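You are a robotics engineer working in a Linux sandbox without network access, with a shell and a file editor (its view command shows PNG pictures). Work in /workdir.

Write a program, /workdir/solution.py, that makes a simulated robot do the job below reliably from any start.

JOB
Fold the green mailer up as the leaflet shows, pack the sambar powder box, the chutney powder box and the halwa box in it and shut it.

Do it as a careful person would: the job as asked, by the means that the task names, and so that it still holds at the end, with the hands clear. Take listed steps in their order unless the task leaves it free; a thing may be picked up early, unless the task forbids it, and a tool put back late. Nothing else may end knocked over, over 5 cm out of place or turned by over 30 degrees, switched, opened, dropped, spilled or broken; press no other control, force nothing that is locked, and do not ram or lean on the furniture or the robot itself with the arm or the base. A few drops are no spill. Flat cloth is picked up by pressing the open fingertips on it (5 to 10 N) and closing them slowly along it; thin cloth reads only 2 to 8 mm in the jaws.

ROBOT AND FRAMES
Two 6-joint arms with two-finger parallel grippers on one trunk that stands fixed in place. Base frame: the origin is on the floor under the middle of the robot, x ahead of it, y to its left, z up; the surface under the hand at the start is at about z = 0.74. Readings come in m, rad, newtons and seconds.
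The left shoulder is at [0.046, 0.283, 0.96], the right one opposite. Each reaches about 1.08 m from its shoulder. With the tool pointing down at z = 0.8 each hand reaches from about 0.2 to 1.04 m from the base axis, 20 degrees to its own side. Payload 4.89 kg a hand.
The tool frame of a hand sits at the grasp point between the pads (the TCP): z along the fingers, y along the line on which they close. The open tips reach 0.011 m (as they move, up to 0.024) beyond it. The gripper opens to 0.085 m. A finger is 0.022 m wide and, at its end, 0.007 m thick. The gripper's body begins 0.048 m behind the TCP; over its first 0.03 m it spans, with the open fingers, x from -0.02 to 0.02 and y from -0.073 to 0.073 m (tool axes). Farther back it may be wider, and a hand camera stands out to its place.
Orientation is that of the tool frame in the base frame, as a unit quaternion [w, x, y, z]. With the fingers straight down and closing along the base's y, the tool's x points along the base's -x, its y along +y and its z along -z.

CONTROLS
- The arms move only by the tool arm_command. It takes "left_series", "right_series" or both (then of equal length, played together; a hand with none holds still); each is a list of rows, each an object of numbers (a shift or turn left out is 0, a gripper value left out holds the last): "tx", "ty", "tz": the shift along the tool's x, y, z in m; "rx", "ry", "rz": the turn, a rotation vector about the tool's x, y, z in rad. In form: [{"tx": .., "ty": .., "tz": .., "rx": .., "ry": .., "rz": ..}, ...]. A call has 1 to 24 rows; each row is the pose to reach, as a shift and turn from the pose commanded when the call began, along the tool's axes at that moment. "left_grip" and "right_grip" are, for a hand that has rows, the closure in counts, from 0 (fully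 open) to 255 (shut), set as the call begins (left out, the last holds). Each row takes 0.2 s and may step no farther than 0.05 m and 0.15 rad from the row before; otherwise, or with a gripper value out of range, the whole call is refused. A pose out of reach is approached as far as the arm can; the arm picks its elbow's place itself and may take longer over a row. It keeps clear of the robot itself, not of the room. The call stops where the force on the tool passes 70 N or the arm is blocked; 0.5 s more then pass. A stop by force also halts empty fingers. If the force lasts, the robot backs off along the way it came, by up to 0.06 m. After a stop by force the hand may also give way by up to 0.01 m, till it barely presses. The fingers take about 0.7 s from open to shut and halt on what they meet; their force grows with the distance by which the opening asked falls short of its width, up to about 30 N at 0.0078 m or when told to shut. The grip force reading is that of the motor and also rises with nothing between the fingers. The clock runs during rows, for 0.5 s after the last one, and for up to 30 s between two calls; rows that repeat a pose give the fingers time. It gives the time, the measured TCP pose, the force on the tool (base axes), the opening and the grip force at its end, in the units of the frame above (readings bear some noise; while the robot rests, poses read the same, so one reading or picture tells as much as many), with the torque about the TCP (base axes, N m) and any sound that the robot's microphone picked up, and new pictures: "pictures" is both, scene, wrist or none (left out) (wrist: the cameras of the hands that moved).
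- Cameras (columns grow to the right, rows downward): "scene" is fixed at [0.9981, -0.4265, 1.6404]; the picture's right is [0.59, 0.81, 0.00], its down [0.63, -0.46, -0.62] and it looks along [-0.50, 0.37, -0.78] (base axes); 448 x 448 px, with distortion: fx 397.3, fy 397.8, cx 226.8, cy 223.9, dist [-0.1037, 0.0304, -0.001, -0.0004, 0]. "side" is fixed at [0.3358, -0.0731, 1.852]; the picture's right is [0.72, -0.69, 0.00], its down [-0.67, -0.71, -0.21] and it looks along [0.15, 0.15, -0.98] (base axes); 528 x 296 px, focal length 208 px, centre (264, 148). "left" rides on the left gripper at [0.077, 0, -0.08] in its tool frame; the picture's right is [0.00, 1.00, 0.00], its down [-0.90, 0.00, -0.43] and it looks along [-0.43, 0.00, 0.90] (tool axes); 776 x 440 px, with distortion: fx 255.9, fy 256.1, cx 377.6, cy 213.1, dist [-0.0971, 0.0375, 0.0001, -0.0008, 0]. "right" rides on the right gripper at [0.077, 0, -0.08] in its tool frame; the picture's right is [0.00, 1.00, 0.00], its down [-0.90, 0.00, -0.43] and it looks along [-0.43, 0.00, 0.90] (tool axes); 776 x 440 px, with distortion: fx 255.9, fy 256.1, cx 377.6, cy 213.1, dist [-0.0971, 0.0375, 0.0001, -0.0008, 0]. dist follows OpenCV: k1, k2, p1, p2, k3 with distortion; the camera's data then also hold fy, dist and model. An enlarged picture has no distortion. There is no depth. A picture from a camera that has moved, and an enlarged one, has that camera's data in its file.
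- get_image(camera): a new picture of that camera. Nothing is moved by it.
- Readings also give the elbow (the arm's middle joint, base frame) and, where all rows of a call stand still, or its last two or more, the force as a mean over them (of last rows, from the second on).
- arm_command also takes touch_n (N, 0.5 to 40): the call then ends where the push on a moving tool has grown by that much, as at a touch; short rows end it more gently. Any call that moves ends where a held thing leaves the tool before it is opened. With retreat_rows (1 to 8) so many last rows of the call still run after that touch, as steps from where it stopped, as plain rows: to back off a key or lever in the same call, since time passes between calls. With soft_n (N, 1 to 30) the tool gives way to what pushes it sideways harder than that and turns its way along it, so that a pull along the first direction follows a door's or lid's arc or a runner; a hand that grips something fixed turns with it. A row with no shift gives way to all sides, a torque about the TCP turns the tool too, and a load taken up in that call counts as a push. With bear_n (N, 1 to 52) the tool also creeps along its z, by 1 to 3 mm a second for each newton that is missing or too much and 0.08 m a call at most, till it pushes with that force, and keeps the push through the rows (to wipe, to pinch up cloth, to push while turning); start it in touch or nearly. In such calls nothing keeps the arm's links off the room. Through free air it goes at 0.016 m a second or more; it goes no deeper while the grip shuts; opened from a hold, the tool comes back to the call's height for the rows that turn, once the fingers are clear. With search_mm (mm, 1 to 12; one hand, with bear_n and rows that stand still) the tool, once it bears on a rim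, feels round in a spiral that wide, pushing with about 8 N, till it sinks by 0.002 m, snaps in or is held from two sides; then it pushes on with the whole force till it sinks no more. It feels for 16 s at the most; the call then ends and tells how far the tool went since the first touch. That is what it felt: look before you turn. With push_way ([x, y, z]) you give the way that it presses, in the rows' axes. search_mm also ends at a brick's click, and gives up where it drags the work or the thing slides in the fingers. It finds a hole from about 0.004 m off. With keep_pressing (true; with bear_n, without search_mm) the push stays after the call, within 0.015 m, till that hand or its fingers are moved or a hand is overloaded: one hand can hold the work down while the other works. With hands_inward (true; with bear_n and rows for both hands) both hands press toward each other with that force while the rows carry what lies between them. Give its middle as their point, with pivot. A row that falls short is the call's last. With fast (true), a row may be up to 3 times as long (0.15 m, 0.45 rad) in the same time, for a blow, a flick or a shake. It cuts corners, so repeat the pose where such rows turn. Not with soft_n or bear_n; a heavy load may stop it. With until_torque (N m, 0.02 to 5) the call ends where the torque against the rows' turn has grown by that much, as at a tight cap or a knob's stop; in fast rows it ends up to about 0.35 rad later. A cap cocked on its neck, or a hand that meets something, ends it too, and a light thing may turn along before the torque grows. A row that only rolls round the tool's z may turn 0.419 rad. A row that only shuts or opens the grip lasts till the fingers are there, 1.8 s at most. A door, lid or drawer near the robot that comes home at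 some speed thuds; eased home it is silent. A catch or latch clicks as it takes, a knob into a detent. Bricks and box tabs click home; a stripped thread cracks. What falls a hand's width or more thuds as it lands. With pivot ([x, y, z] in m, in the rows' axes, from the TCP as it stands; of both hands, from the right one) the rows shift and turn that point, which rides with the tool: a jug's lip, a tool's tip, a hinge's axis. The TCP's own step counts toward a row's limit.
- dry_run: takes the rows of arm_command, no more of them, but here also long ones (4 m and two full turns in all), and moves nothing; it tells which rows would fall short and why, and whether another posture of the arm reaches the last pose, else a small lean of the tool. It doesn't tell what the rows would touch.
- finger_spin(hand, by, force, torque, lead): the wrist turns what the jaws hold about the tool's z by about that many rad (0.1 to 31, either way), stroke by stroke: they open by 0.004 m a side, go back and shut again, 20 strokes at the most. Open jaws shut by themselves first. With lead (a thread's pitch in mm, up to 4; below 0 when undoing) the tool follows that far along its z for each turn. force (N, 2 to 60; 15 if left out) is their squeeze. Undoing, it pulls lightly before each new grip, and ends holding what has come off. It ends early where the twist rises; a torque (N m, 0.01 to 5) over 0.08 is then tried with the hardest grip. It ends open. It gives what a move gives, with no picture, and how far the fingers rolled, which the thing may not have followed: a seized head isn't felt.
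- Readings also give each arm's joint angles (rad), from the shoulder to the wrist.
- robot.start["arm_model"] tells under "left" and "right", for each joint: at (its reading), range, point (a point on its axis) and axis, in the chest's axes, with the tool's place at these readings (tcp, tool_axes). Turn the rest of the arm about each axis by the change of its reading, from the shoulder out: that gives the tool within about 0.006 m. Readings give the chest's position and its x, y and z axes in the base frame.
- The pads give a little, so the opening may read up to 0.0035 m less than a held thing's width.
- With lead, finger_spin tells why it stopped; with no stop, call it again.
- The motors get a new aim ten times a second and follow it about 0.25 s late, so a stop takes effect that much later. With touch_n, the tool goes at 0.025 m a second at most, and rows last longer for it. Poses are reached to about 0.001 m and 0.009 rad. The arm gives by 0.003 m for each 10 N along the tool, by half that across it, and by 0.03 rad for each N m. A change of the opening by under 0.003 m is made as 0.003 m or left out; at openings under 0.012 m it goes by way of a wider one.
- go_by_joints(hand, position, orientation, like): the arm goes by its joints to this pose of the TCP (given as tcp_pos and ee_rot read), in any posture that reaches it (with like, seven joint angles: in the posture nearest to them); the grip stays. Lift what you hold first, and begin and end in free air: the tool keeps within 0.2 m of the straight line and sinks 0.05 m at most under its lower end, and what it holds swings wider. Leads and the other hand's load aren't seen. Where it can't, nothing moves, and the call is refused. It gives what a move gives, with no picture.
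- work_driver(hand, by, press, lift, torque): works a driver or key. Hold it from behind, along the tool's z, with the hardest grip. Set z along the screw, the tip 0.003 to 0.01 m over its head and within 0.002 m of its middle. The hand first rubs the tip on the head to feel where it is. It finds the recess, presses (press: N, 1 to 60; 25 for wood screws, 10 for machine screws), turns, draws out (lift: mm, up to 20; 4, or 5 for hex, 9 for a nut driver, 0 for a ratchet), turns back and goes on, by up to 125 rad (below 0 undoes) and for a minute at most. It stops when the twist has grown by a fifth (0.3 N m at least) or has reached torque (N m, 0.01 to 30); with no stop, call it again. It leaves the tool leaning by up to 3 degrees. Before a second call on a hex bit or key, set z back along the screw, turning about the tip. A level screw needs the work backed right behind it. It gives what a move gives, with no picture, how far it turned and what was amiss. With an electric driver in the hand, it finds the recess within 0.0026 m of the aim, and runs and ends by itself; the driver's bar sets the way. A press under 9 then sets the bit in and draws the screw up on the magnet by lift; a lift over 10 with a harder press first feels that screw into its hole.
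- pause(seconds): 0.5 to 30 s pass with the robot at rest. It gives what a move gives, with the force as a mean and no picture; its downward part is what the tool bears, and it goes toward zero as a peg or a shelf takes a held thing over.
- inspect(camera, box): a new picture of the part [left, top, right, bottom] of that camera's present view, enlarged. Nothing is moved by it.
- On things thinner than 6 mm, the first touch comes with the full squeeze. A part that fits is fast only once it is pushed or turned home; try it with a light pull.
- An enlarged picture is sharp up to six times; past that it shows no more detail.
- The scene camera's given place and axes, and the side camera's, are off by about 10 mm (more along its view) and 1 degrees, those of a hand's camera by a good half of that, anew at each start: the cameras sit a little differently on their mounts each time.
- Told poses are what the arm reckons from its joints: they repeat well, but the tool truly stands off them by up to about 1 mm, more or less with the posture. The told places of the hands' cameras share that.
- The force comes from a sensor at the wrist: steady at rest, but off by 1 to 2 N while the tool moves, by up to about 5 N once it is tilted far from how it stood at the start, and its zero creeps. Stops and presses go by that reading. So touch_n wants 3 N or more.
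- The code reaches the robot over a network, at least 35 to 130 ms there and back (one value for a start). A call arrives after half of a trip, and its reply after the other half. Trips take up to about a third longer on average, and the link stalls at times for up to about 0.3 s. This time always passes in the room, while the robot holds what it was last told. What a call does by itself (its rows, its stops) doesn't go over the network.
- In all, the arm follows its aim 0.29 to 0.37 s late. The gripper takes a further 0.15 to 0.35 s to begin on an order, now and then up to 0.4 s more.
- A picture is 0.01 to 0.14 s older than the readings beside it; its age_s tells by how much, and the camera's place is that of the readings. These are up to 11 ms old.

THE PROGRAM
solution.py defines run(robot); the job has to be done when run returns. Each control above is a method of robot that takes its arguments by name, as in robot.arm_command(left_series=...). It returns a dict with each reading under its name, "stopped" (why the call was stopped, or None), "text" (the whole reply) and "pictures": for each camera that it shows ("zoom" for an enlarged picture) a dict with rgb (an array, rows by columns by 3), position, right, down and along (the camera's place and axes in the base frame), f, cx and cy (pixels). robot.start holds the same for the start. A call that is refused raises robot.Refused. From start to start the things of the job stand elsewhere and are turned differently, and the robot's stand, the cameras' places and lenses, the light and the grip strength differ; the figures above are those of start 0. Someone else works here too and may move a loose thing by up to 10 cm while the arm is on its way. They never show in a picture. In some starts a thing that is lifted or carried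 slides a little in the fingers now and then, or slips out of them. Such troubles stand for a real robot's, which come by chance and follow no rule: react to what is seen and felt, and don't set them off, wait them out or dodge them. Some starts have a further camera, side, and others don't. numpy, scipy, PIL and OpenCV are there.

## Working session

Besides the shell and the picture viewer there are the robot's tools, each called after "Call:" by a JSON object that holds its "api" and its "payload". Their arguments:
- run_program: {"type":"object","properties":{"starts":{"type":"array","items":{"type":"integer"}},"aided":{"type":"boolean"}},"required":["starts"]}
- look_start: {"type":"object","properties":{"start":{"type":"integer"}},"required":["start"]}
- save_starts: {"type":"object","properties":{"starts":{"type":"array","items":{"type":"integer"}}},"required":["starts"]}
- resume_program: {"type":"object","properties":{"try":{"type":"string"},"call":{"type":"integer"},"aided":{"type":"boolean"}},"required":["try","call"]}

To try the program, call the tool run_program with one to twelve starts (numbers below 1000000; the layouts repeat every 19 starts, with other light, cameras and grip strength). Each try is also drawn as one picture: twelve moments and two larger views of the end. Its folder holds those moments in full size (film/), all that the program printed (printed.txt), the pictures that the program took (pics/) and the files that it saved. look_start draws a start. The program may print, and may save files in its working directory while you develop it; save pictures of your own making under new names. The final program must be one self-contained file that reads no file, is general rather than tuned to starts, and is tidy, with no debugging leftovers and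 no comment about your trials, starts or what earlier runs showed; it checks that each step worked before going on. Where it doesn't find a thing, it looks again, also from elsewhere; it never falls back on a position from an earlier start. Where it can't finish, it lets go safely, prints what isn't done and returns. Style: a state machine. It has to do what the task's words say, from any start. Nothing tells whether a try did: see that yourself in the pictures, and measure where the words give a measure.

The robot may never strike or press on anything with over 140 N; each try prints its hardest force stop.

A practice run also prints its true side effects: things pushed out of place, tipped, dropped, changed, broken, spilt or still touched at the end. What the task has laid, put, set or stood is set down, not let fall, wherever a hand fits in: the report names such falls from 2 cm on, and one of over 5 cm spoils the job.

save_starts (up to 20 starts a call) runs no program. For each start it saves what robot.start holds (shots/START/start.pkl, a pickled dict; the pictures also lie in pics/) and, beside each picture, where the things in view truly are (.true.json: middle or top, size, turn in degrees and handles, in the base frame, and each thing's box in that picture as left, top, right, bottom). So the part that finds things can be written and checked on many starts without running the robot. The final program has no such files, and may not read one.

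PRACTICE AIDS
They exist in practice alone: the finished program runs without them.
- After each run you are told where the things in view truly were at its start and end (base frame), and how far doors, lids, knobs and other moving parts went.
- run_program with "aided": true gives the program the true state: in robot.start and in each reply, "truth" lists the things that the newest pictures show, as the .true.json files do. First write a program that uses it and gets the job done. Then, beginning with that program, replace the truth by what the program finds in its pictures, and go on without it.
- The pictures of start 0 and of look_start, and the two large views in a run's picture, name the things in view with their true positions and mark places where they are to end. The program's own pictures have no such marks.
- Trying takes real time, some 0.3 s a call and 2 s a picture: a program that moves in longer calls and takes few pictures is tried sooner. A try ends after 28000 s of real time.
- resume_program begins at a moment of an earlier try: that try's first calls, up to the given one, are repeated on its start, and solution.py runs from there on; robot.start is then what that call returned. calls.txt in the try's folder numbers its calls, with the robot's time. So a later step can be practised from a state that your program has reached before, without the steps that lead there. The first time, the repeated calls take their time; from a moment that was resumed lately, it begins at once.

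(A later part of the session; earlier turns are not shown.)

```bash
cd /workdir && for f in dev/harness.py dev/mk.sh dev/out.sh dev/sum.py dev/smoke.py dev/build.py dev/ed.py dev/ev.py dev/t4.py; do echo "#### $f"; cat $f; done; ls runs | tail -12
```

```text
#### dev/harness.py
import glob, pickle, time, json, os
for _f in sorted(glob.glob('/workdir/src/*.py')): exec(compile(open(_f).read(),_f,'exec'))
np.set_printoptions(precision=1,suppress=True,linewidth=220)
TN={'front wall':'front','back wall':'back','lid':'lid','tuck flap':'tuck'}
TC={'front':(0,-91.8),'back':(0,92),'lid':(0,182.3),'tuck':(0,269.1)}
for _s,_k in SIDES.items():
    for a,b,c in (('front ear','front ear',(132,-90.8)),('back ear','back ear',(132,90.7)),('lid wing','wing',(120.5,183.3)),('outer wall','outer',(140,0)),('wall top','top',(174.9,0)),('inner wall','inner',(209.2,0))):
        TN[f'{_s} {a}']=f'{_s} {b}'; TC[f'{_s} {b}']=(_k*c[0],c[1])
def short(n): return ''.join(w[0] for w in n.split()).upper() if ' ' in n else n
class Spy:
    """counts calls, keeps the truth"""
    def __init__(s,robot,n0=0):
        s.r=robot; s.last={}; s.fresh={}; s.start=robot.start; s.Refused=robot.Refused; s.n=n0; s.T={}; s.ALL={}; s.ang={}; s.take(robot.start); s.t0=time.time(); s.quiet=True; s.terse=n0>=110
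    def take(s,r):
        s.last={**s.last,**r}
        if r.get('truth'):
            s.T={t['name']:t for t in r['truth']}
            s.ALL.update(s.T)
            s.fresh={TN[t['name'][13:]]:t['now'] for t in r['truth'] if 'now' in t}
            s.ang.update(s.fresh)
    def __getattr__(s,k):
        f=getattr(s.r,k)
        def g(**kw):
            r=f(**kw); s.n+=1; s.take(r)
            if r.get('stopped') and 'touch_n' not in kw and not ('left the tool' in r['stopped'] and s.quiet): print('  !! call',s.n,r['stopped'][:260])
            for h in HANDS:
                q=r.get(h+'_joint angles')
                if q and h+'_series' in kw and (abs(q[6])>2.95 or q[3]<0.25 or q[3]>2.75 or q[4]<-1.05 or q[4]>4.65 or abs(q[5]-1.57)>1.3): print('  jj call',s.n,h,q)
            for l in r.get('text','').split('\n'):
                if 'short' in l or 'sound' in l or 'click' in l or 'thud' in l or 'heard' in l: print('  ~~ call',s.n,l[:200])
            return r
        return g
    def frame(s):
        m=s.T['green mailer']; A=[(0,0)]; B=[m['centre'][:2]]
        for n,t in s.T.items():
            if 'now' not in t: continue
            k=TN[n[13:]]; ch=[]; c=k
            while c!='base': ch.append(c); c=PANELS[c][0]
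            if all(c in s.fresh for c in ch):
                A.append(on_panel(s.fresh,k,*TC[k],1.5)[0][:2]/1000); B.append(t['centre'][:2])
        A=np.array(A);B=np.array(B)
        if len(A)<3: return Frame(*m['centre'][:2],m['yaw'])
        a=A-A.mean(0);b=B-B.mean(0)
        th=np.degrees(np.arctan2((a[:,0]*b[:,1]-a[:,1]*b[:,0]).sum(),(a*b).sum()))
        return Frame(*(B.mean(0)-turn('z',th)[:2,:2]@A.mean(0)),th)
    def log(s,tag='',fr=None,keys=None):
        if not s.T or 'green mailer' not in s.T: print(f'[{s.n}]',tag); return
        f=s.frame(); fr=fr or f; r=s.last
        F=' '.join(f"{h[0].upper()}{fr.axes.T@np.array(r[h+'_contact_force'])}" for h in HANDS if h+'_contact_force' in r)
        an=' '.join(f'{short(k)}={v:.0f}' for k,v in sorted(s.fresh.items()) if abs(v)>=1.6 and not (k.split()[-1] in ('outer','top','inner') and keys is None and s.terse) and not ('ear' in k and (86<v<92 or -11<v<0)) and (keys is None or any(q in k for q in keys)))
        m=s.T['green mailer']
        print(f'[{s.n}] {tag} | {F} | d{fr.from_base(f.origin)[:2]} {wrap(f.yaw-fr.yaw):.1f} t{m["tilt"]} | {an}')
def dev(robot,n0=0,state=None,cheat=False):
    R=Spy(robot,n0); R.terse=False
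    if 'left_tcp_pos' not in R.start: R.start=R.pause(seconds=0.5)
    class Dev(Job):
        def note(s,t):
            R.terse=len(s.locked)>=10
            if s.frame is None: print(t)
            else: R.log(t,s.frame)
        def views(s,*hands):
            s.arms.rest(); out=[]; fresh={}; T={}
            for h in hands:
                p=s.arms.picture(h); v=View(p,s.mounts[h]); v.hand=h; v.n=R.n; v.pic=p; out.append(v)
                fresh.update(getattr(R,'fresh',{})); T.update(R.T)
            R.fresh=fresh; R.T=T
            if len(hands)==1 and s.frame and len(s.locked)>=10: pickle.dump(dict(pics=[(v.hand,v.pic) for v in out],mounts=s.mounts,T=R.T,frame=vars(s.frame)),open(f'box{R.n:03d}.pkl','wb'))
            return out
        def dump(s,views,**k):
            pickle.dump(dict(pics=[(v.hand,v.pic) for v in views],mounts=s.mounts,T=R.T,ang=dict(R.ang),**k),open(f'look{R.n:03d}.pkl','wb'))
        def measure(s,views):
            before=(vars(s.frame),dict(s.angles),set(s.locked)); unsure=set(s.unsure); ok=super().measure(views)
            tf=R.frame() if 'green mailer' in R.T else None
            s.dump(views,before=before,unsure=unsure,tf=tf and vars(tf))
            o=' '.join(f"{short(k)}={v:.0f}"+(f"({R.fresh[k]:.0f})" if k in getattr(R,'fresh',{}) and abs(v-R.fresh[k])>1.5 else '' if k in getattr(R,'fresh',{}) else '?') for k,v in s.angles.items() if k not in s.locked)
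            e=f'err{s.frame.from_base(tf.origin)[:2]} {wrap(tf.yaw-s.frame.yaw):.1f}' if tf else ''
            print(f"[{R.n}] look{len(views)} {'' if ok else 'FAILED'} q{LAST[0]:.2f} {s.frame.x:.3f} {s.frame.y:.3f} {s.frame.yaw:.0f} {e} {o}")
            if cheat and tf: s.frame=tf; s.angles.update({k:v for k,v in R.fresh.items() if k in s.angles}); ok=True
            return ok
        def save(s,name):
            pickle.dump(dict(frame=s.frame and vars(s.frame),angles=s.angles,locked=s.locked,boxes={k:vars(b) for k,b in s.boxes.items()},table=s.table and vars(s.table),mounts=s.mounts,unsure=s.unsure,state=name),open(f'state{R.n:03d}.pkl','wb'))
        def load(s,path):
            d=pickle.load(open(path,'rb')); F=lambda v:Frame(v['x'],v['y'],v['yaw'])
            s.frame=F(d['frame']); s.angles=d['angles']; s.locked=d['locked']; s.boxes={k:F(b) for k,b in d['boxes'].items()}; s.mounts=d['mounts']; s.unsure=d.get('unsure',set())
            s.table=Table.__new__(Table); vars(s.table).update(d['table']); return d['state']
        def see_tray(s):
            r=super().see_tray(); s.truth_boxes(); return r
        def truth_boxes(s):
            print('   ',*[f"{n} {s.frame.from_base(t['centre'])} {wrap(2*(t['yaw']+90-s.frame.yaw))/2:.0f} t{t.get('tilt')}" for n in BOXES for k,t in R.ALL.items() if k.startswith(n)])
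        def pic(s,box=(100,120,370,390),cam='scene'): R.inspect(camera=cam,box=list(box))
    def wrapstate(name):
        def f(s):
            print(f'== {name} at call {R.n}, {R.last.get("time",0):.0f} s'); s.save(name)
            if name in getattr(s,'stop',()): raise SystemExit
            return getattr(Job,name)(s)
        setattr(Dev,name,f)
    for n in STATES: wrapstate(n)
    class DevArms(Arms):
        def move(s,ways,*a,**k):
            r=super().move(ways,*a,**k)
            for h in ways:
                p,ax=s.pose(h); e=np.linalg.norm(p-s.aim[h][0])*1000; f=np.linalg.norm(s.force(h)); er=np.degrees(Rotation.from_matrix(ax.T@s.aim[h][1]).magnitude())
                if e>3+f/1.5 or er>2+f/8: print(f'  SHORT call {R.n} {h} {e:.0f} mm {er:.0f} deg',R.last[h+'_joint angles'])
            return r
    j=Dev(DevArms(R))
    if state: j.first=j.load(glob.glob(f'/workdir/runs/{state}_*/**/state{n0:03d}.pkl',recursive=True)[0])
    return R,j
LAST=[0]
_fit=fit_shape
def fit_shape(*a,**k):
    r=_fit(*a,**k); LAST[0]=r[1]; return r
def guarded(f):
    def run(robot):
        import sys,traceback; out=sys.stdout; sys.stdout=open('log.txt','w',buffering=1)
        try: f(robot)
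        except SystemExit: print('EXIT')
        except Trouble as e:
            import traceback; print('TROUBLE',e,[f'{x.name}:{x.lineno}' for x in traceback.extract_tb(e.__traceback__)][2:])
        except Exception: print(traceback.format_exc()[-700:])
        sys.stdout.close(); sys.stdout=out
    return run
#### dev/mk.sh
#!/bin/bash
cat > /workdir/solution.py <<EOT
exec(open('/workdir/dev/harness.py').read())
$(cat /workdir/dev/$1.py)
EOT
#### dev/out.sh
#!/bin/bash
d=$(ls -d /workdir/runs/${3:-}* | tail -1); echo $d; cut -c1-${2:-200} $d/log.txt | head -${1:-120}
#### dev/sum.py
"""short account of the newest runs"""
import sys,glob,re,collections
pre=sys.argv[1] if sys.argv[1:] else sorted(glob.glob('/workdir/runs/*'))[-1].split('/')[-1][:3]
for d in sorted(glob.glob(f'/workdir/runs/{pre}*')):
    L=open(d+'/log.txt').read().splitlines(); c=collections.Counter(l.split()[1] for l in L if l.startswith('=='))
    print('#',d.split('/')[-1],' '.join(f'{k}{v}' for k,v in c.items()),'|',L[-1][:70])
    E=[];n=0
    for l in L:
        m=re.search(r'\[(\d+)\] look(\d) (FAILED)? q([\d.]+).*err\[\s*(\S+)\s+(\S+?)\s*\] (\S+)(.*)',l)
        if m:
            e=max(abs(float(m[5])),abs(float(m[6]))); E.append((int(m[2]),e,float(m[4])))
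            bad=[x for x in re.findall(r'(\w+)=(-?\d+)\((-?\d+)\)',m[8]) if abs(int(x[1])-int(x[2]))>6]
            if m[3] or e>(3 if m[2]=='2' else 7) or bad: n+=1; n<7 and print('  ',l[:150])
        elif re.search(r'While|!!|SHORT|thud|Traceback|Error|TROUBLE',l): n+=1; n<12 and print('  ',l[:170])
    if E: print('   q min',*[f'{min([q for k,e,q in E if k==v] or [0]):.2f}' for v in (2,1)],'presses',sum('pressed, gap' in l for l in L),re.findall(r'[LR][IT]=\d+',' '.join([l for l in L if 'rolled' in l][-1:])))
#### dev/smoke.py
"""runs the final text on an ideal kinematic robot with stubbed seeing; catches slips of the pen and bad rows"""
import pickle,glob,sys,random
exec(open('/workdir/dev/build.py').read())
G={}; exec(compile(open('/workdir/dev/final.py').read(),'/workdir/dev/final.py','exec'),G); globals().update({k:v for k,v in G.items() if not k.startswith('__')})
st=pickle.load(open('/workdir/runs/038_start18/state051.pkl','rb')); look=pickle.load(open('/workdir/runs/043_start18/look138.pkl','rb'))
class Fake:
    class Refused(Exception): pass
    def __init__(s,p):
        s.start=pickle.load(open('/workdir/shots/18/start.pkl','rb')); s.r={k:v for k,v in s.start.items() if k!='pictures'}; s.n=0; s.t=0; s.p=p
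    def arm_command(s,**k):
        s.n+=1; r=dict(s.r,stopped='touch' if 'touch_n' in k else None,text='')
        fn=[f.name for f in __import__('traceback').extract_stack()]
        if 'pick' in fn: r['stopped']=None
        if 'roll_flap' in fn and random.random()>s.p*12: r['text']='heard: click, click'
        if random.random()<s.p: r['stopped']='force'
        for h in HANDS:
            rows=k.get(h+'_series')
            if not rows: continue
            assert 1<=len(rows)<=24; p0=np.zeros(3); R0=Rotation.identity()
            for x in rows:
                p=np.array([x['tx'],x['ty'],x['tz']]); R=Rotation.from_rotvec([x['rx'],x['ry'],x['rz']])
                assert np.linalg.norm(p-p0)<=0.05 and (R0.inv()*R).magnitude()<=0.15,(fn,p-p0); p0,R0=p,R
            w,*v=r[h+'_ee_rot']; A=Rotation.from_quat([*v,w]); r[h+'_tcp_pos']=list(r[h+'_tcp_pos']+A.apply(p0)); q=(A*R0).as_quat(); r[h+'_ee_rot']=[q[3],*q[:3]]
            if h+'_grip' in k: r[h+'_finger_gap']=0.0028 if 'pinch' in fn and k[h+'_grip']==255 else 0.085*(1-k[h+'_grip']/255)+(0.007 if 'pick' in fn else 0)
        s.t+=0.2*len(rows or k['left_series'])+0.5; s.r=r; return r
    def pause(s,seconds): s.n+=1; s.t+=seconds; return dict(s.r,text='',stopped=None)
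    def get_image(s,camera): s.n+=1; return {'pictures':{camera:look['pics'][0][1]}}
def trial(p):
    inside={}
    def Tab(*a): t=Table.__new__(Table); vars(t).update(st['table']); return t
    def boxes(views,names,guesses=None,*a):
        return dict(inside) if guesses else {n:Frame(0.5,y,20) for n,y in zip(BOXES,(0.2,-0.3,0.45)) if n in names}
    G.update(fit_shape=lambda v,s,*a,**k:(s,0.9),search_blank=lambda v:Shape(Frame(0.6,-0.1,87),{}),search_angle=lambda v,s,n:Shape(s.frame,{**s.angles,n:s.angles[n]-(30 if random.random()<5*p else 0)}),search_place=lambda v,s:s,search_boxes=boxes,fit_box=lambda v,n,near,*a:(near,0.5),Table=Tab)
    class J(Job):
        def put(s,h,n,x,*a): super().put(h,n,x,*a); inside[n]=s.frame.moved(x,3)
        def spread(s,*a):
            super().spread(*a); inside.update({n:s.frame.moved(np.sign(s.frame.from_base(b.origin)[0])*61,3) for n,b in inside.items()})
        def gather(s,*a):
            super().gather(*a); inside.update({n:s.frame.moved(s.frame.from_base(b.origin)[0]*0.85,3) for n,b in inside.items()})
    f=Fake(p); J(Arms(f)).run(); return f
f=trial(0); print(f.n,'calls',round(f.t),'s')
import io,contextlib
for k in range(int(sys.argv[1]) if sys.argv[1:] else 6):
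    random.seed(k); o=io.StringIO()
    with contextlib.redirect_stdout(o): trial(0.02)
    print(o.getvalue().splitlines()[-1][:60],end=' | ')
#### dev/build.py
"""src/*.py -> final.py, without the notes"""
import glob,re
text='\n\n'.join(open(f).read().rstrip('\n')+'\n' for f in sorted(glob.glob('/workdir/src/*.py')))
text=text.replace('''
    def note(self, text):
        pass
''','')
text=re.sub(r'^ *self\.note\(.*\)\n','',text,flags=re.M)
assert 'note(' not in text
open('/workdir/dev/final.py','w').write(text); compile(text,'final','exec'); print(len(text.splitlines()),'lines; longest',max(map(len,text.splitlines())))
#### dev/ed.py
def sub(path,old,new):
    path='/workdir/'+path; s=open(path).read(); assert old in s,(path,old); open(path,'w').write(s.replace(old,new))
def between(path,a,b,new):
    path='/workdir/'+path; s=open(path).read(); i=s.index(a); k=s.index(b,i) if b else len(s); open(path,'w').write(s[:i]+new+s[k:])
#### dev/ev.py
exec(open('/workdir/dev/off.py').read())
import pickle
def short(n): return ''.join(w[0] for w in n.split()).upper() if ' ' in n else n
def F(v): return Frame(v['x'],v['y'],v['yaw'])
def load(path):
    d=pickle.load(open(path,'rb')); views=[View(p,d['mounts'][h].copy()) for h,p in d['pics']]
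    j=Job.__new__(Job); j.frame=F(d['before'][0]); j.angles=dict(d['before'][1]); j.locked=set(d['before'][2]); j.mounts=d['mounts']; j.unsure=set(d['unsure'])
    return d,views,j
def show(items,scale=1.0,name='/tmp/a.png',cols=2):
    ims=[np.array(Image.fromarray(i).resize((int(i.shape[1]*scale),int(i.shape[0]*scale)))) for i in items]
    while len(ims)%cols: ims.append(ims[0]*0)
    Image.fromarray(np.vstack([np.hstack(ims[k:k+cols]) for k in range(0,len(ims),cols)])).save(name)
def crop(view,shape,im,scale,size=(360,260)):
    c=view.project(shape.frame.to_base((0,40,50)))*scale; w,h=size[0]*scale,size[1]*scale
    x=int(np.clip(c[0]-w/2,0,im.shape[1]-w)); y=int(np.clip(c[1]-h/2,0,im.shape[0]-h)); return im[y:y+h,x:x+w]
#### dev/t4.py
@guarded
def run(robot):
    R,j=dev(robot); j.run()
040_start18
041_start18
042_start18
043_start18
045_start0
045_start1
045_start3
045_start5
046_start1
046_start3
046_start5
046_start6
```

```bash
cd /workdir && grep -n "== shut" -A200 runs/046_start1/log.txt | cut -c1-220 | head -70; echo ......; grep -n "== shut" -A200 runs/046_start5/log.txt | cut -c1-220 | head -40
```

```text
130:== shut at call 377, 657 s
131-[378] on the tuck | L[-1.5 -1.1  4.9] R[ 0.5 -0.6  1.9] | d[-0.3  2.1] 0.3 t0 | back=89 front=90 LW=98 RW=95 tuck=29
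132-[380] tuck over | L[ 0.2 -1.9  3.4] R[ 0.8 -0.7  2.1] | d[-0.5  1.9] 0.2 t0 | back=89 front=90 LW=98 lid=3 RW=95 tuck=110
133-[385] look2  q0.90 0.460 -0.002 -91 err[-0.7  2. ] 0.2 lid=1 tuck=66(64) RW=94 LW=98
134:== shut at call 385, 678 s
135-[387] astride | L[-1.4 -0.5  0.2] R[-0.5 -1.1  1.4] | d[-0.7  1.8] 0.2 t0 | back=89 LW=98 lid=3 RW=95 tuck=64
136-[388] entered | L[ 2.8  2.3 14.2] R[-0.5 -1.3  1. ] | d[-0.7  1.6] 0.3 t1 | back=91 front=90 LW=98 lid=61 RW=95 tuck=103
137-[389] lowered | L[ 0.1  7.8 54.4] R[-0.2 -1.3  1. ] | d[-0.8 -9.4] 0.5 t10 | back=91 front=91 LW=98 lid=61 RW=95 tuck=104
138-[396] look2  q0.79 0.453 -0.003 -91 err[-0.4  2.1] -0.1 lid=33 tuck=98(64) RW=96 LW=99
139:== shut at call 396, 699 s
140-[398] astride | L[-0.1 -2.2  2. ] R[-0.2 -1.   1.4] | d[-0.3  2.3] 0.1 t0 | back=91 front=89 LW=98 lid=37 RW=95 tuck=80
141-[399] entered | L[ 1.  -0.7  1.1] R[-0.2 -1.7  1.5] | d[-0.2 13.8] 0.1 t0 | front=89 LW=98 lid=68 RW=95 tuck=83
142-[400] lowered | L[ 0.8 -0.7  1.7] R[-0.4 -1.8  1.4] | d[-0.2 11.8] 0.1 t0 | front=89 LW=98 lid=80 RW=95 tuck=67
143-[406] look2  q0.86 0.465 -0.004 -92 err[-0.8  1.6] 0.2 lid=44 tuck=98(64) RW=96 LW=100(98)
144:== shut at call 406, 718 s
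145-[408] astride | L[ 1.6 -1.5  0.3] R[-0.  -1.9  1.5] | d[-1.4  9.2] 0.6 t0 | back=91 front=89 LW=98 lid=49 RW=95 tuck=73
146-[409] entered | L[ 1.5 -1.7  0.7] R[-0.1 -2.1  1.2] | d[-0.6 17. ] -0.0 t0 | front=89 LW=98 lid=70 RW=95 tuck=76
147-[410] lowered | L[1.9 0.5 1.6] R[-0.2 -2.   1.5] | d[-0.4 15.3] -0.3 t0 | front=89 LW=97 lid=81 RW=95 tuck=64
148-[416] look2  q0.82 0.479 -0.005 -92 err[-0.6  1.8] 0.2 lid=47 tuck=98(64) RW=97 LW=100(97)
149:== shut at call 416, 735 s
150-[418] astride | L[ 0.4 -1.6  0.7] R[-0.1 -2.   2.1] | d[-1.   8.4] 0.2 t0 | back=91 front=89 LW=97 lid=50 RW=95 tuck=71
151-[419] entered | L[ 1.4 -2.2  1.8] R[ 0.2 -1.9  1.9] | d[-0.9 16.5] -0.3 t0 | front=90 LW=97 lid=70 RW=95 tuck=78
152-[420] lowered | L[ 2.  -0.4  1.5] R[ 0.1 -2.2  2. ] | d[-0.8 15.3] -0.3 t0 | front=90 LW=97 lid=80 RW=95 tuck=64
153-[426] look2  q0.79 0.492 -0.005 -92 err[-0.5  1.9] -0.1 lid=48 tuck=98(64) RW=96 LW=100(97)
154:== shut at call 426, 752 s
155-[428] astride | L[-0.4 -0.9  0.4] R[-0.5 -1.8  1.9] | d[-1.   9.5] 0.4 t0 | back=91 front=90 LW=97 lid=52 RW=95 tuck=70
156-[429] entered | L[ 1.8 -1.4  1. ] R[-0.4 -1.2  2. ] | d[-1.1 18.4] -0.1 t0 | front=90 LW=97 lid=70 RW=95 tuck=73
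157-[430] lowered | L[ 0.1 -0.7  2.1] R[-0.6 -1.4  2.1] | d[-0.9 18.1] -0.3 t0 | front=90 LW=97 lid=80 RW=95 tuck=64
158-[436] look2  q0.78 0.509 -0.005 -93 err[-0.2  1.6] -0.1 lid=49 tuck=98(64) RW=96 LW=100(97)
159:== shut at call 436, 769 s
160-[438] astride | L[-0.2 -0.8  0.6] R[-0.2 -1.5  1.1] | d[-0.5  8.7] 0.2 t0 | back=91 front=90 LW=97 lid=53 RW=95 tuck=71
161-[439] entered | L[-0.1 -0.3  1.5] R[-0.2 -1.4  1.1] | d[-0.  13.3] -0.2 t0 | front=90 LW=97 lid=69 RW=95 tuck=72
162-[440] lowered | L[2.1 0.2 1.8] R[-0.1 -1.7  1.1] | d[-0.2 14.5] 0.1 t0 | front=90 LW=97 lid=80 RW=95 tuck=64
163-[446] look2  q0.78 0.523 -0.005 -93 err[-0.5  1.6] 0.1 lid=49 tuck=98(64) RW=96 LW=100(97)
164:== shut at call 446, 786 s
165-[448] astride | L[ 0.8 -1.7  0.7] R[-0.1 -1.9  1.9] | d[-1.6 10.2] 0.3 t0 | back=91 front=90 LW=97 lid=53 RW=95 tuck=70
166-[449] entered | L[ 0.9 -1.2  0.7] R[-0.5 -1.8  1.5] | d[-1.6 14. ] 0.4 t0 | front=90 LW=97 lid=69 RW=95 tuck=72
167-[450] lowered | L[ 2.5 -0.5  1.7] R[-0.3 -1.9  1.7] | d[-1.5 14.5] 0.1 t0 | front=90 LW=97 lid=80 RW=95 tuck=64
168-[456] look2  q0.79 0.536 -0.005 -92 err[-0.5  1.8] 0.1 lid=50(48) tuck=98(64) RW=96 LW=99(97)
169:== shut at call 456, 803 s
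170-[458] astride | L[ 0.2 -0.5  1.1] R[-0.2 -2.   1.6] | d[-0.2 10.1] -0.1 t0 | back=91 front=90 LW=97 lid=54 RW=95 tuck=70
171-[459] entered | L[ 0.7 -1.2  1.4] R[-0.2 -2.4  1.7] | d[-0.7 13.7] 0.4 t0 | front=90 LW=97 lid=69 RW=95 tuck=72
172-[460] lowered | L[0.8 0.1 0.6] R[-0.2 -2.2  1.6] | d[-0.7 14. ] 0.4 t0 | front=90 LW=97 lid=80 RW=95 tuck=64
173-[466] look2  q0.78 0.549 -0.006 -92 err[-0.4  1.9] -0.1 lid=50(48) tuck=98(64) RW=97 LW=100(97)
174:== shut at call 466, 821 s
175-[468] astride | L[ 0.4 -1.   1.3] R[-0.8 -1.4  1.2] | d[-0.7  9.1] -0.1 t0 | back=91 front=90 LW=97 lid=54 RW=95 tuck=70
176-[469] entered | L[ 1.5 -0.4  1.1] R[-0.5 -1.5  1.2] | d[ 0.1 12.7] 0.0 t0 | front=90 LW=97 lid=69 RW=95 tuck=73
177-[470] lowered | L[ 0.2 -0.1  1.8] R[-0.3 -1.5  1.2] | d[-0.1 13.4] 0.3 t0 | front=90 LW=97 lid=80 RW=95 tuck=64
178-Not done: shutting the lid
......
134:== shut at call 386, 633 s
135-[387] on the tuck | L[-0.7 -0.3  5. ] R[-1.7 -0.3  0.2] | d[0.1 2.2] 0.1 t0 | back=89 front=90 LW=97 lid=-2 RW=94 tuck=28
136-[389] tuck over | L[ 0.9 -1.   3.1] R[-1.5 -0.2  0.1] | d[0.  2.4] -0.0 t0 | back=89 front=90 LW=97 RW=94 tuck=110
137-[394] look2  q0.88 0.462 0.000 -90 err[0.2 1.8] -0.4 lid=0 tuck=64 RW=96 LW=97
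138:== shut at call 394, 653 s
139-[396] astride | L[ 1.2 -0.6 -0.5] R[-1.9 -1.   0.3] | d[-0.1  2.4] -0.1 t0 | back=89 LW=97 RW=94 tuck=64
140-[397] entered | L[-0.   1.3  1.3] R[-1.7 -0.6  0.1] | d[-0.3  2.6] 0.1 t0 | back=91 front=89 LW=97 lid=66 RW=94 tuck=104
141-[398] lowered | L[0.2 0.9 3.1] R[-2.1 -0.6  0.4] | d[-0.2 -1.6] -0.2 t0 | front=89 LW=97 lid=78 RW=94 tuck=99
142-[404] look2  q0.87 0.459 0.000 -90 err[-0.1  2.4] 0.0 lid=79 tuck=98 RW=96(94) LW=98
143:== shut at call 404, 674 s
144-[407] pressed | L[ 0.1 -0.1  4.6] R[-1.5 -1.3  0.3] | d[-0.1  2.4] -0.0 t0 | back=91 front=89 LW=97 lid=91 RW=94 tuck=88
145-[412] look2  q0.87 0.459 -0.000 -90 err[-0.4  2.3] -0.2 lid=82(91) tuck=90? RW=96(94) LW=98
146:== shut at call 412, 690 s
147-[415] pressed | L[ 0.1 -0.3  3.2] R[-1.6 -0.7  0.4] | d[-0.3  2.2] -0.1 t0 | back=91 front=89 LW=97 lid=91 RW=94 tuck=88
148-[420] look2  q0.86 0.459 0.000 -90 err[-0.1  2.4] -0.1 lid=82(91) tuck=90? RW=96(94) LW=98
149:== shut at call 420, 708 s
150-[423] pressed | L[0.3 0.1 1.5] R[-1.3 -1.1  0.1] | d[-0.   2.3] -0.0 t0 | back=91 front=89 LW=97 lid=91 RW=94 tuck=88
151-[428] look2  q0.85 0.459 -0.000 -90 err[-0.3  2.4] -0.2 lid=82(91) tuck=90? RW=96(94) LW=98
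152:== shut at call 428, 724 s
153-[431] pressed | L[ 0.1 -0.1  3.1] R[-1.5 -1.3  0. ] | d[-0.3  2.4] -0.1 t0 | back=91 front=89 LW=97 lid=91 RW=94 tuck=88
154-[436] look2  q0.85 0.459 0.000 -90 err[-0.1  2.3] -0.1 lid=82(91) tuck=90? RW=96(94) LW=98
155:== shut at call 436, 742 s
156-[439] pressed | L[ 0.1 -0.4  2.6] R[-1.7 -1.4 -0.6] | d[-0.1  2.2] -0.1 t0 | back=91 front=89 LW=97 lid=91 RW=94 tuck=88
157-[444] look2  q0.86 0.459 0.000 -90 err[-0.   2.3] -0.2 lid=82(91) tuck=90? RW=96(94) LW=98
158:== shut at call 444, 758 s
159-[447] pressed | L[0.3 0.  3.3] R[-1.6 -1.  -0.1] | d[0.  2.2] -0.1 t0 | back=91 front=89 LW=97 lid=91 RW=94 tuck=88
160-[452] look2  q0.86 0.459 -0.000 -90 err[-0.3  2.2] -0.1 lid=82(91) tuck=90? RW=97(94) LW=98
161:== shut at call 452, 775 s
162-[455] pressed | L[1.2 0.6 2.9] R[-2.  -0.7  0.6] | d[-0.3  2. ] -0.0 t0 | back=91 front=89 LW=97 lid=91 RW=94 tuck=88
163-[460] look2  q0.87 0.459 0.000 -90 err[-0.2  2.3] -0.2 lid=82(91) tuck=90? RW=97(94) LW=98
164:== shut at call 460, 792 s
165-[463] pressed | L[-0.4 -0.4  3.8] R[-1.4 -0.4 -0.7] | d[-0.2  2.2] -0.1 t0 | back=91 front=89 LW=97 lid=91 RW=94 tuck=88
166-Not done: shutting the lid
```

```bash
cd /workdir && grep -n "== pack" -A200 runs/046_start3/log.txt | cut -c1-200 | head -90; cat dev/off.py
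```

```text
104:== pack at call 299, 549 s
105-[303] tray [] | L[ 0.  -1.2  0.8] R[-0.6  1.7 -0.7] | d[-0.2  0.9] 0.1 t0 | lid=2 tuck=24
106-    sambar [-392.9   -2.4   10. ] -9 t0 chutney [-407.8  169.4   10. ] 1 t0 halwa [409.4 -23.6  10. ] 1 t0
107-[306] sambar seen [-0.9 -3.2] 0.0 contrast 0.27 | L[-0.5 -0.1  0.7] R[-1.   1.6 -1.2] | d[-0.1  0.9] 0.1 t0 | lid=2 tuck=24
108-[310] sambar seen [ 0.2 -1. ] -0.5 contrast 0.22 | L[-0.2 -0.2  0.8] R[-1.1  1.7 -0.8] | d[-0.1  0.9] 0.1 t0 | lid=2 tuck=24
109-[311] gripped 52.0 lean 15.0 | L[-0.5  0.1  0.7] R[-1.2  2.  -0.7] | d[-0.1  0.9] 0.1 t0 | lid=2 tuck=24
110-[314] sambar seen [-2.  2.] 0.0 contrast 0.00 | L[-0.9 -0.5 -0.2] R[-1.5  2.1 -1.1] | d[-0.2  0.8] 0.1 t0 | back=89 front=90 lid=2 tuck=24
111-While packing the boxes: the sambar box does not sit right in the fingers
112-[314] recover | L[-0.9 -0.5 -0.2] R[-1.5  2.1 -1.1] | d[-0.2  0.8] 0.1 t0 | back=89 front=90 lid=2 tuck=24
113-[318] down [-393.    -5.4    8.3] | L[-0.1 -0.2  1.5] R[-1.9  1.4 -1. ] | d[-0.1  0.9] 0.1 t0 | lid=2 tuck=24
114-[326] look2  q0.83 0.469 -0.001 -91 err[-0.2  1. ] 0.0 lid=2 tuck=26(24)
115:== pack at call 326, 584 s
116-[330] tray [] | L[-0.3 -0.7  0.4] R[-1.7  1.7 -0.7] | d[-0.2  1. ] 0.0 t0 | lid=2 tuck=24
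117-    sambar [-392.9   -2.1   10. ] -9 t0 chutney [-407.7  169.8   10. ] 1 t0 halwa [409.4 -23.8  10. ] 1 t0
118-[333] sambar seen [-0.2  1.4] -0.5 contrast 0.28 | L[-0.7 -0.3  0.5] R[-1.3  1.8 -0.6] | d[-0.1  1. ] 0.0 t0 | lid=2 tuck=24
119-[337] sambar seen [ 0.3 -1.6] 0.0 contrast 0.25 | L[-0.4 -0.3  0.6] R[-1.5  2.1 -0.7] | d[-0.1  1. ] 0.0 t0 | lid=2 tuck=24
120-[338] gripped 52.0 lean 15.0 | L[-0.6  0.2  1. ] R[-1.4  2.  -0.9] | d[-0.1  1. ] 0.0 t0 | lid=2 tuck=24
121-While packing the boxes: a box has slipped
122-[339] recover | L[-0.7 -0.4  0. ] R[-0.9  2.5 -1. ] | d[-0.2  0.8] 0.0 t0 | back=89 front=90 lid=2 tuck=24
123-[345] look2  q0.83 0.469 -0.001 -91 err[-0.2  0.9] 0.1 lid=2 tuck=26(24)
124:== pack at call 345, 610 s
125-[349] tray [] | L[-0.2 -0.8  0.7] R[-1.1  2.  -0.6] | d[-0.2  0.9] 0.1 t0 | lid=2 tuck=24
126-    sambar [-269.9  -12.    10. ] 5 t0 chutney [-407.9  169.6   10. ] 1 t0 halwa [409.3 -23.7  10. ] 1 t0
127-[352] sambar seen [13.4 -6.3] 5.5 contrast 0.00 | L[-0.5 -0.3  0.9] R[-0.9  1.9 -1. ] | d[-0.2  0.9] 0.1 t0 | lid=2 tuck=24
128-[361] look2  q0.83 0.469 -0.001 -91 err[-0.4  1.1] 0.1 lid=2 tuck=26(24)
129:== pack at call 361, 630 s
130-[365] tray [] | L[-0.4 -0.8  0.4] R[-1.6  1.8 -1.4] | d[-0.5  1. ] 0.1 t0 | lid=2 tuck=24
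131-    sambar [-270.1  -12.    10. ] 5 t0 chutney [-408.1  169.5   10. ] 1 t0 halwa [409.1 -23.4  10. ] 1 t0
132-[368] sambar seen [ 1.  -0.7] 0.0 contrast 0.28 | L[-0.8  0.1  0.5] R[-1.1  1.8 -1.2] | d[-0.5  0.7] -0.0 t0 | front=90 lid=2 tuck=24
133-[372] sambar seen [-0.4 -6. ] 0.0 contrast 0.21 | L[-0.6 -0.1  0.7] R[-0.8  1.8 -1.8] | d[-0.5  0.7] -0.0 t0 | front=90 lid=2 tuck=24
134-[373] gripped 52.0 lean 15.0 | L[-0.7  0.2  1.4] R[-0.6  2.  -1.8] | d[-0.5  0.7] -0.0 t0 | front=90 lid=2 tuck=24
135-[376] sambar seen [-2.4  2.6] 0.5 contrast 0.00 | L[-0.7 -0.1 -0.4] R[-0.9  2.1 -1. ] | d[-0.5  0.9] 0.1 t0 | back=89 front=90 lid=2 tuck=24
136-While packing the boxes: the sambar box does not sit right in the fingers
137-[376] recover | L[-0.7 -0.1 -0.4] R[-0.9  2.1 -1. ] | d[-0.5  0.9] 0.1 t0 | back=89 front=90 lid=2 tuck=24
138-[380] down [-269.9  -17.7    8.6] | L[-0.5  0.4  1.7] R[-0.7  1.6 -0.5] | d[-0.5  0.7] -0.0 t0 | front=90 lid=2 tuck=24
139-[388] look2  q0.84 0.469 -0.001 -91 err[-0.3  1. ] 0.1 lid=2 tuck=26(24)
140:== pack at call 388, 666 s
141-[392] tray [] | L[-0.8 -0.9  0.5] R[-1.1  1.4 -1.2] | d[-0.3  1. ] 0.1 t0 | lid=2 tuck=24
142-    sambar [-269.9  -13.    10. ] 5 t0 chutney [-407.9  169.5   10. ] 1 t0 halwa [409.2 -23.5  10. ] 1 t0
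143-[395] sambar seen [0.3 4.4] 0.0 contrast 0.30 | L[-0.8 -0.2  0.7] R[-0.8  1.8 -0.3] | d[-0.3  0.6] -0.0 t0 | front=90 lid=2 tuck=24
144-[399] sambar seen [-0.4 -5.6] -0.5 contrast 0.20 | L[-0.6 -0.5  1. ] R[-0.8  1.3 -0.6] | d[-0.3  0.6] -0.0 t0 | front=90 lid=2 tuck=24
145-[400] gripped 52.0 lean 15.0 | L[-0.6 -0.   0.8] R[-0.7  1.2 -0.7] | d[-0.3  0.6] -0.0 t0 | front=90 lid=2 tuck=24
146-[403] sambar seen [-0.  4.] 0.5 contrast 0.00 | L[-0.6 -0.3 -0.1] R[-0.8  1.1 -0.9] | d[-0.4  0.9] 0.1 t0 | back=89 front=90 lid=2 tuck=24
147-While packing the boxes: the sambar box does not sit right in the fingers
148-[403] recover | L[-0.6 -0.3 -0.1] R[-0.8  1.1 -0.9] | d[-0.4  0.9] 0.1 t0 | back=89 front=90 lid=2 tuck=24
149-[407] down [-269.4  -18.7    8.2] | L[-0.6 -0.7  1.5] R[-0.9  1.2 -1. ] | d[-0.3  0.6] -0.0 t0 | front=90 lid=2 tuck=24
150-[415] look2  q0.84 0.469 -0.001 -91 err[-0.4  0.9] 0.1 lid=2 tuck=26(24)
151:== pack at call 415, 702 s
152-[419] tray [] | L[-0.5 -0.8  0.5] R[-1.5  1.4 -0.7] | d[-0.4  0.9] 0.1 t0 | lid=2 tuck=24
153-    sambar [-270.  -13.   10.] 5 t0 chutney [-408.   169.6   10. ] 1 t0 halwa [409.1 -23.8  10. ] 1 t0
154-[422] sambar seen [0.3 5. ] 0.5 contrast 0.30 | L[-0.6 -0.1  0.8] R[-1.3  1.2 -1. ] | d[-0.4  0.5] -0.0 t0 | front=90 lid=2 tuck=24
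155-[426] sambar seen [0. 0.] -0.5 contrast 0.00 | L[-0.6 -0.3  1. ] R[-1.2  1.4 -0.7] | d[-0.4  0.5] -0.0 t0 | front=90 lid=2 tuck=24
156-[435] look2  q0.84 0.469 -0.001 -91 err[-0.3  0.8] 0.1 lid=2 tuck=26(24)
157:== pack at call 435, 728 s
158-[439] tray [] | L[-0.7 -1.   0.7] R[-0.9  1.5 -0.7] | d[-0.4  0.8] 0.1 t0 | lid=2 tuck=24
159-    sambar [-270.  -13.   10.] 5 t0 chutney [-407.9  169.6   10. ] 1 t0 halwa [409.1 -23.8  10. ] 1 t0
160-[442] sambar seen [-0.4 -0.6] 0.0 contrast 0.25 | L[-1.2 -0.3  0.6] R[-0.7  1.  -0.2] | d[-0.4  0.5] -0.0 t0 | front=90 lid=2 tuck=24
161-[446] sambar seen [ 0.4 -0.4] 0.0 contrast 0.00 | L[-0.8 -0.3  0.7] R[-0.3  1.4 -0.8] | d[-0.4  0.5] -0.0 t0 | front=90 lid=2 tuck=24
162-[455] look2  q0.82 0.469 -0.001 -91 err[-0.3  0.8] 0.1 lid=2 tuck=26(24)
163:== pack at call 455, 753 s
164-[459] tray [] | L[-0.6 -0.8  0.5] R[-0.6  1.7 -1.1] | d[-0.3  0.8] 0.1 t0 | lid=2 tuck=24
165-    sambar [-270.   -13.1   10. ] 5 t0 chutney [-407.9  169.5   10. ] 1 t0 halwa [409.2 -23.9  10. ] 1 t0
166-[462] sambar seen [-0.5 -2.4] 0.0 contrast 0.16 | L[-1.  -0.6  0.6] R[-0.7  1.5 -0.8] | d[-0.4  0.4] -0.0 t0 | front=90 lid=2 tuck=24
167-[466] sambar seen [0.1 1.6] 0.0 contrast 0.00 | L[-1.1 -0.3  0.6] R[-0.6  1.6 -0.8] | d[-0.4  0.4] -0.0 t0 | front=90 lid=2 tuck=24
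168-[475] look2  q0.82 0.469 -0.001 -91 err[-0.4  0.9] 0.0 lid=2 tuck=26(24)
169:== pack at call 475, 779 s
170-[479] tray [] | L[-0.7 -0.7  1. ] R[-1.2  1.1 -0.6] | d[-0.5  0.9] 0.0 t0 | lid=2 tuck=24
171-    sambar [-270.1  -12.9   10. ] 5 t0 chutney [-408.   169.7   10. ] 1 t0 halwa [409.1 -23.9  10. ] 1 t0
172-[482] sambar seen [-0.4 -0.6] 0.0 contrast 0.26 | L[-0.8  0.1  1. ] R[-0.6  1.6 -0.9] | d[-0.5  0.5] -0.1 t0 | front=90 lid=2 tuck=24
173-[486] sambar seen [-0.4 -6. ] 0.0 contrast 0.21 | L[-0.9 -0.2  0.8] R[-1.5  1.4 -0.7] | d[-0.5  0.5] -0.1 t0 | front=90 lid=2 tuck=24
174-[487] gripped 52.0 lean 15.0 | L[-0.7  0.1  0.9] R[-1.4  1.4 -1.1] | d[-0.5  0.5] -0.1 t0 | front=90 lid=2 tuck=24
175-[490] sambar seen [-1.6  4.6] 0.0 contrast 0.00 | L[-1.  -0.4 -0.1] R[-1.1  1.7 -1.3] | d[-0.5  0.7] 0.0 t0 | back=89 front=90 lid=2 tuck=24
176-While packing the boxes: the sambar box does not sit right in the fingers
177-[490] recover | L[-1.  -0.4 -0.1] R[-1.1  1.7 -1.3] | d[-0.5  0.7] 0.0 t0 | back=89 front=90 lid=2 tuck=24
178-[494] down [-269.5  -19.6    8.8] | L[-0.9  0.2  1.4] R[-0.9  1.1 -0.9] | d[-0.5  0.5] -0.1 t0 | front=90 lid=2 tuck=24
179-[502] look2  q0.81 0.469 -0.001 -91 err[-0.4  0.9] 0.0 lid=2 tuck=26(24)
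180:== pack at call 502, 815 s
181-[506] tray [] | L[-0.1 -0.8  0.5] R[-0.8  2.  -1.1] | d[-0.4  0.9] 0.0 t0 | lid=2 tuck=24
182-    sambar [-270.1  -12.8   10. ] 5 t0 chutney [-407.9  169.8   10. ] 1 t0 halwa [409.1 -23.9  10. ] 1 t0
183-[509] sambar seen [0.4 6.4] 0.0 contrast 0.33 | L[-0.9 -0.4  1. ] R[-0.9  2.4 -1. ] | d[-0.5  0.6] -0.1 t0 | front=90 lid=2 tuck=24
184-[513] sambar seen [-0.3 -5.6] 0.0 contrast 0.24 | L[-0.9 -0.2  0.7] R[-0.2  2.3 -0.9] | d[-0.5  0.6] -0.1 t0 | front=90 lid=2 tuck=24
185-[514] gripped 52.0 lean 15.0 | L[-0.9  0.1  0.6] R[ 0.1  2.2 -0.8] | d[-0.5  0.6] -0.1 t0 | front=90 lid=2 tuck=24
186-[517] sambar seen [-0.   4.4] 0.5 contrast 0.00 | L[-1.  -0.  -0.2] R[-1.2  1.8 -1.6] | d[-0.5  0.8] 0.0 t0 | back=89 front=90 lid=2 tuck=24
187-While packing the boxes: the sambar box does not sit right in the fingers
188-[517] recover | L[-1.  -0.  -0.2] R[-1.2  1.8 -1.6] | d[-0.5  0.8] 0.0 t0 | back=89 front=90 lid=2 tuck=24
189-[521] down [-270.1  -18.3    8.3] | L[-0.8 -0.2  1.5] R[-0.5  1.5 -1.5] | d[-0.5  0.6] -0.1 t0 | front=90 lid=2 tuck=24
190-[529] look2  q0.83 0.469 -0.001 -91 err[-0.5  0.9] 0.1 lid=2 tuck=26(24)
191:== pack at call 529, 851 s
192-[533] tray [] | L[-0.2 -0.9  0.6] R[-1.   2.2 -1. ] | d[-0.5  0.9] 0.1 t0 | lid=2 tuck=24
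193-    sambar [-270.1  -14.1   10. ] 4 t0 chutney [-408.2  169.3   10. ] 1 t0 halwa [409.  -23.5  10. ] 1 t0
import glob,json,sys,time,os
for _f in sorted(glob.glob('/workdir/src/*.py')): exec(compile(open(_f).read(),_f,'exec'))
from PIL import Image
np.set_printoptions(precision=2,suppress=True,linewidth=220)
def pic(path):
    path=path.replace('.png',''); c=json.load(open(path+'.json')); c['rgb']=np.array(Image.open(path+'.png').convert('RGB')); return c
def truth(s):
    return {t['name'].split()[0] if 'box' in t['name'] else t['name']:t for f in glob.glob(f'/workdir/shots/{s}/pics/*.true.json') for t in json.load(open(f))['things']}
def overlay(view,shape,reach=3,scale=1):
    im=cv2.resize(view.rgb.astype(np.uint8),None,fx=scale,fy=scale,interpolation=cv2.INTER_CUBIC)
    for p in view.project(shape.points(RIM_PANEL,RIM_PLACE)): cv2.circle(im,tuple(((p+.5)*scale).astype(int).tolist()),0,(0,0,255),-1)
    pa,sp,tg,no,n=shape.edges(view,reach)
    for p,t,nn in zip(view.project(shape.points(pa,sp)),tg,no):
        cv2.circle(im,tuple(((t+.5)*scale).astype(int).tolist()),1,(255,255,0) if abs((p-t)@nn)<1.5 else (255,0,0),-1)
    return im
```

```bash
cd /workdir && grep -h -i -B1 -A1 "slip\|left the tool" runs/046_start3/log.txt | cut -c1-200 | head -30; ls runs/046_start3 | head -5; sed -n '336,341p' runs/046_start3/calls.txt | cut -c1-300; ls runs/04[56]*/box*.pkl | wc -l; grep -n "seen" runs/046_start6/log.txt | cut -c1-90 | tail -22
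```

```text
[20] gripped 52.0 lean 15.0 | L[0.4 0.2 0. ] R[-1.5 -1.   0.6] | d[ 0.6 -0.6] 0.1 t0 | 
While setting the boxes aside: a box has slipped
[21] recover | L[ 0.2 -0.1 -0.2] R[-1.5 -1.2  0.9] | d[ 0.6 -0.6] 0.1 t0 | 
--
[76] gripped 50.0 lean -12.0 | L[ 0.3  0.3 -0.3] R[0.  0.7 0.1] | d[-0.8 -0.9] 0.1 t0 | 
While setting the boxes aside: a box has slipped
[77] recover | L[0.8 0.5 0.1] R[ 0.5  0.4 -0.5] | d[-0.8 -0.9] 0.1 t0 | 
--
[338] gripped 52.0 lean 15.0 | L[-0.6  0.2  1. ] R[-1.4  2.  -0.9] | d[-0.1  1. ] 0.0 t0 | lid=2 tuck=24
While packing the boxes: a box has slipped
[339] recover | L[-0.7 -0.4  0. ] R[-0.9  2.5 -1. ] | d[-0.2  0.8] 0.0 t0 | back=89 front=90 lid=2 tuck=24
box302.pkl
box306.pkl
box310.pkl
box314.pkl
box329.pkl
336 599.4 s pause
337 599.5 s get_image
338 601.6 s arm_command
339 603.7 s arm_command
340 604.6 s arm_command
341 606.2 s arm_command
158
4:[15] sambar seen [-0.1 -0.7] 0.0 contrast 0.42 | L[-0.5  0.2  0.9] R[-0.8 -0.6  0.6] | d
5:[19] sambar seen [-0.1 -3.1] 0.0 contrast 0.36 | L[0.2 0.1 0.7] R[-0.4 -0.8  0.7] | d[ 1
92:[254] sambar seen [1.4 2.4] 0.0 contrast 0.52 | L[0.2 0.8 0.9] R[-2.  -0.1  0.3] | d[-0
93:[258] sambar seen [-0.4 -1. ] 0.0 contrast 0.30 | L[-0.2  0.6  0.5] R[-1.8 -0.4  0.8] |
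95:[262] sambar seen [ 1.6 -1.4] 0.0 contrast 0.00 | L[-0.1  0.3 -0.1] R[-2.  -0.5  0.6] |
103:[281] sambar seen [ 1. -0.] 0.0 contrast 0.54 | L[0.1 0.5 0.3] R[-2.4  0.2  0.6] | d[-
104:[285] sambar seen [-0.  -0.6] 0.0 contrast 0.24 | L[-0.2  0.3  0.7] R[-2.1 -0.1  0.8] 
106:[289] sambar seen [ 1. -2.] -0.5 contrast 0.00 | L[ 0.2  0.1 -0.2] R[-2.2  0.2  0.6] |
114:[308] sambar seen [0.6 1. ] 0.0 contrast 0.50 | L[0.4 0.5 1. ] R[-2.5  0.3  0.7] | d[-
115:[312] sambar seen [-0. -1.] 0.0 contrast 0.32 | L[0.4 0.4 1. ] R[-2.5  0.2  0.3] | d[-
117:[316] sambar seen [0.6 0. ] 0.0 contrast 0.36 | L[-0.3  0.2 -0.2] R[-1.9  0.4  0.3] | 
123:[333] chutney seen [-0.1 -3.3] 0.5 contrast 0.50 | L[-0.2 -0.4  0.7] R[-2.5 -0.   0.4]
124:[337] chutney seen [ 0.1 -1.2] 0.0 contrast 0.40 | L[-0.2 -0.   1.2] R[-1.9 -0.1  0.4]
126:[341] chutney seen [0.6 0.6] 0.0 contrast 0.29 | L[-0.2  0.2  0.1] R[-2.1  0.5  0.4] |
148:[426] halwa seen [-4.5 12.3] -7.0 contrast 0.00 | L[-0.3 -0.5  1.1] R[ 3.   2.5 15.5] 
153:[450] halwa seen [ 2.8 -0.1] 9.0 contrast 0.77 | L[-0.9  0.   1.1] R[-0.1  0.6 -0.5] |
154:[454] halwa seen [-0.1  0.4] 0.0 contrast 0.94 | L[-0.8  0.2  1.4] R[ 0.4  0.7 -0.9] |
161:[471] halwa seen [0.  0.6] 0.0 contrast 0.74 | L[-0.3 -0.3  0.9] R[-0.2  1.5  0. ] | d
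162:[475] halwa seen [-0.4  0.6] -0.5 contrast 0.64 | L[ 0.1 -0.4  0.7] R[-0.7  1.1  0. ] 
164:[479] halwa seen [0.6 1.6] 0.5 contrast 0.77 | L[-0.3 -0.9  1.1] R[-0.1  1.5 -1.4] | d
```

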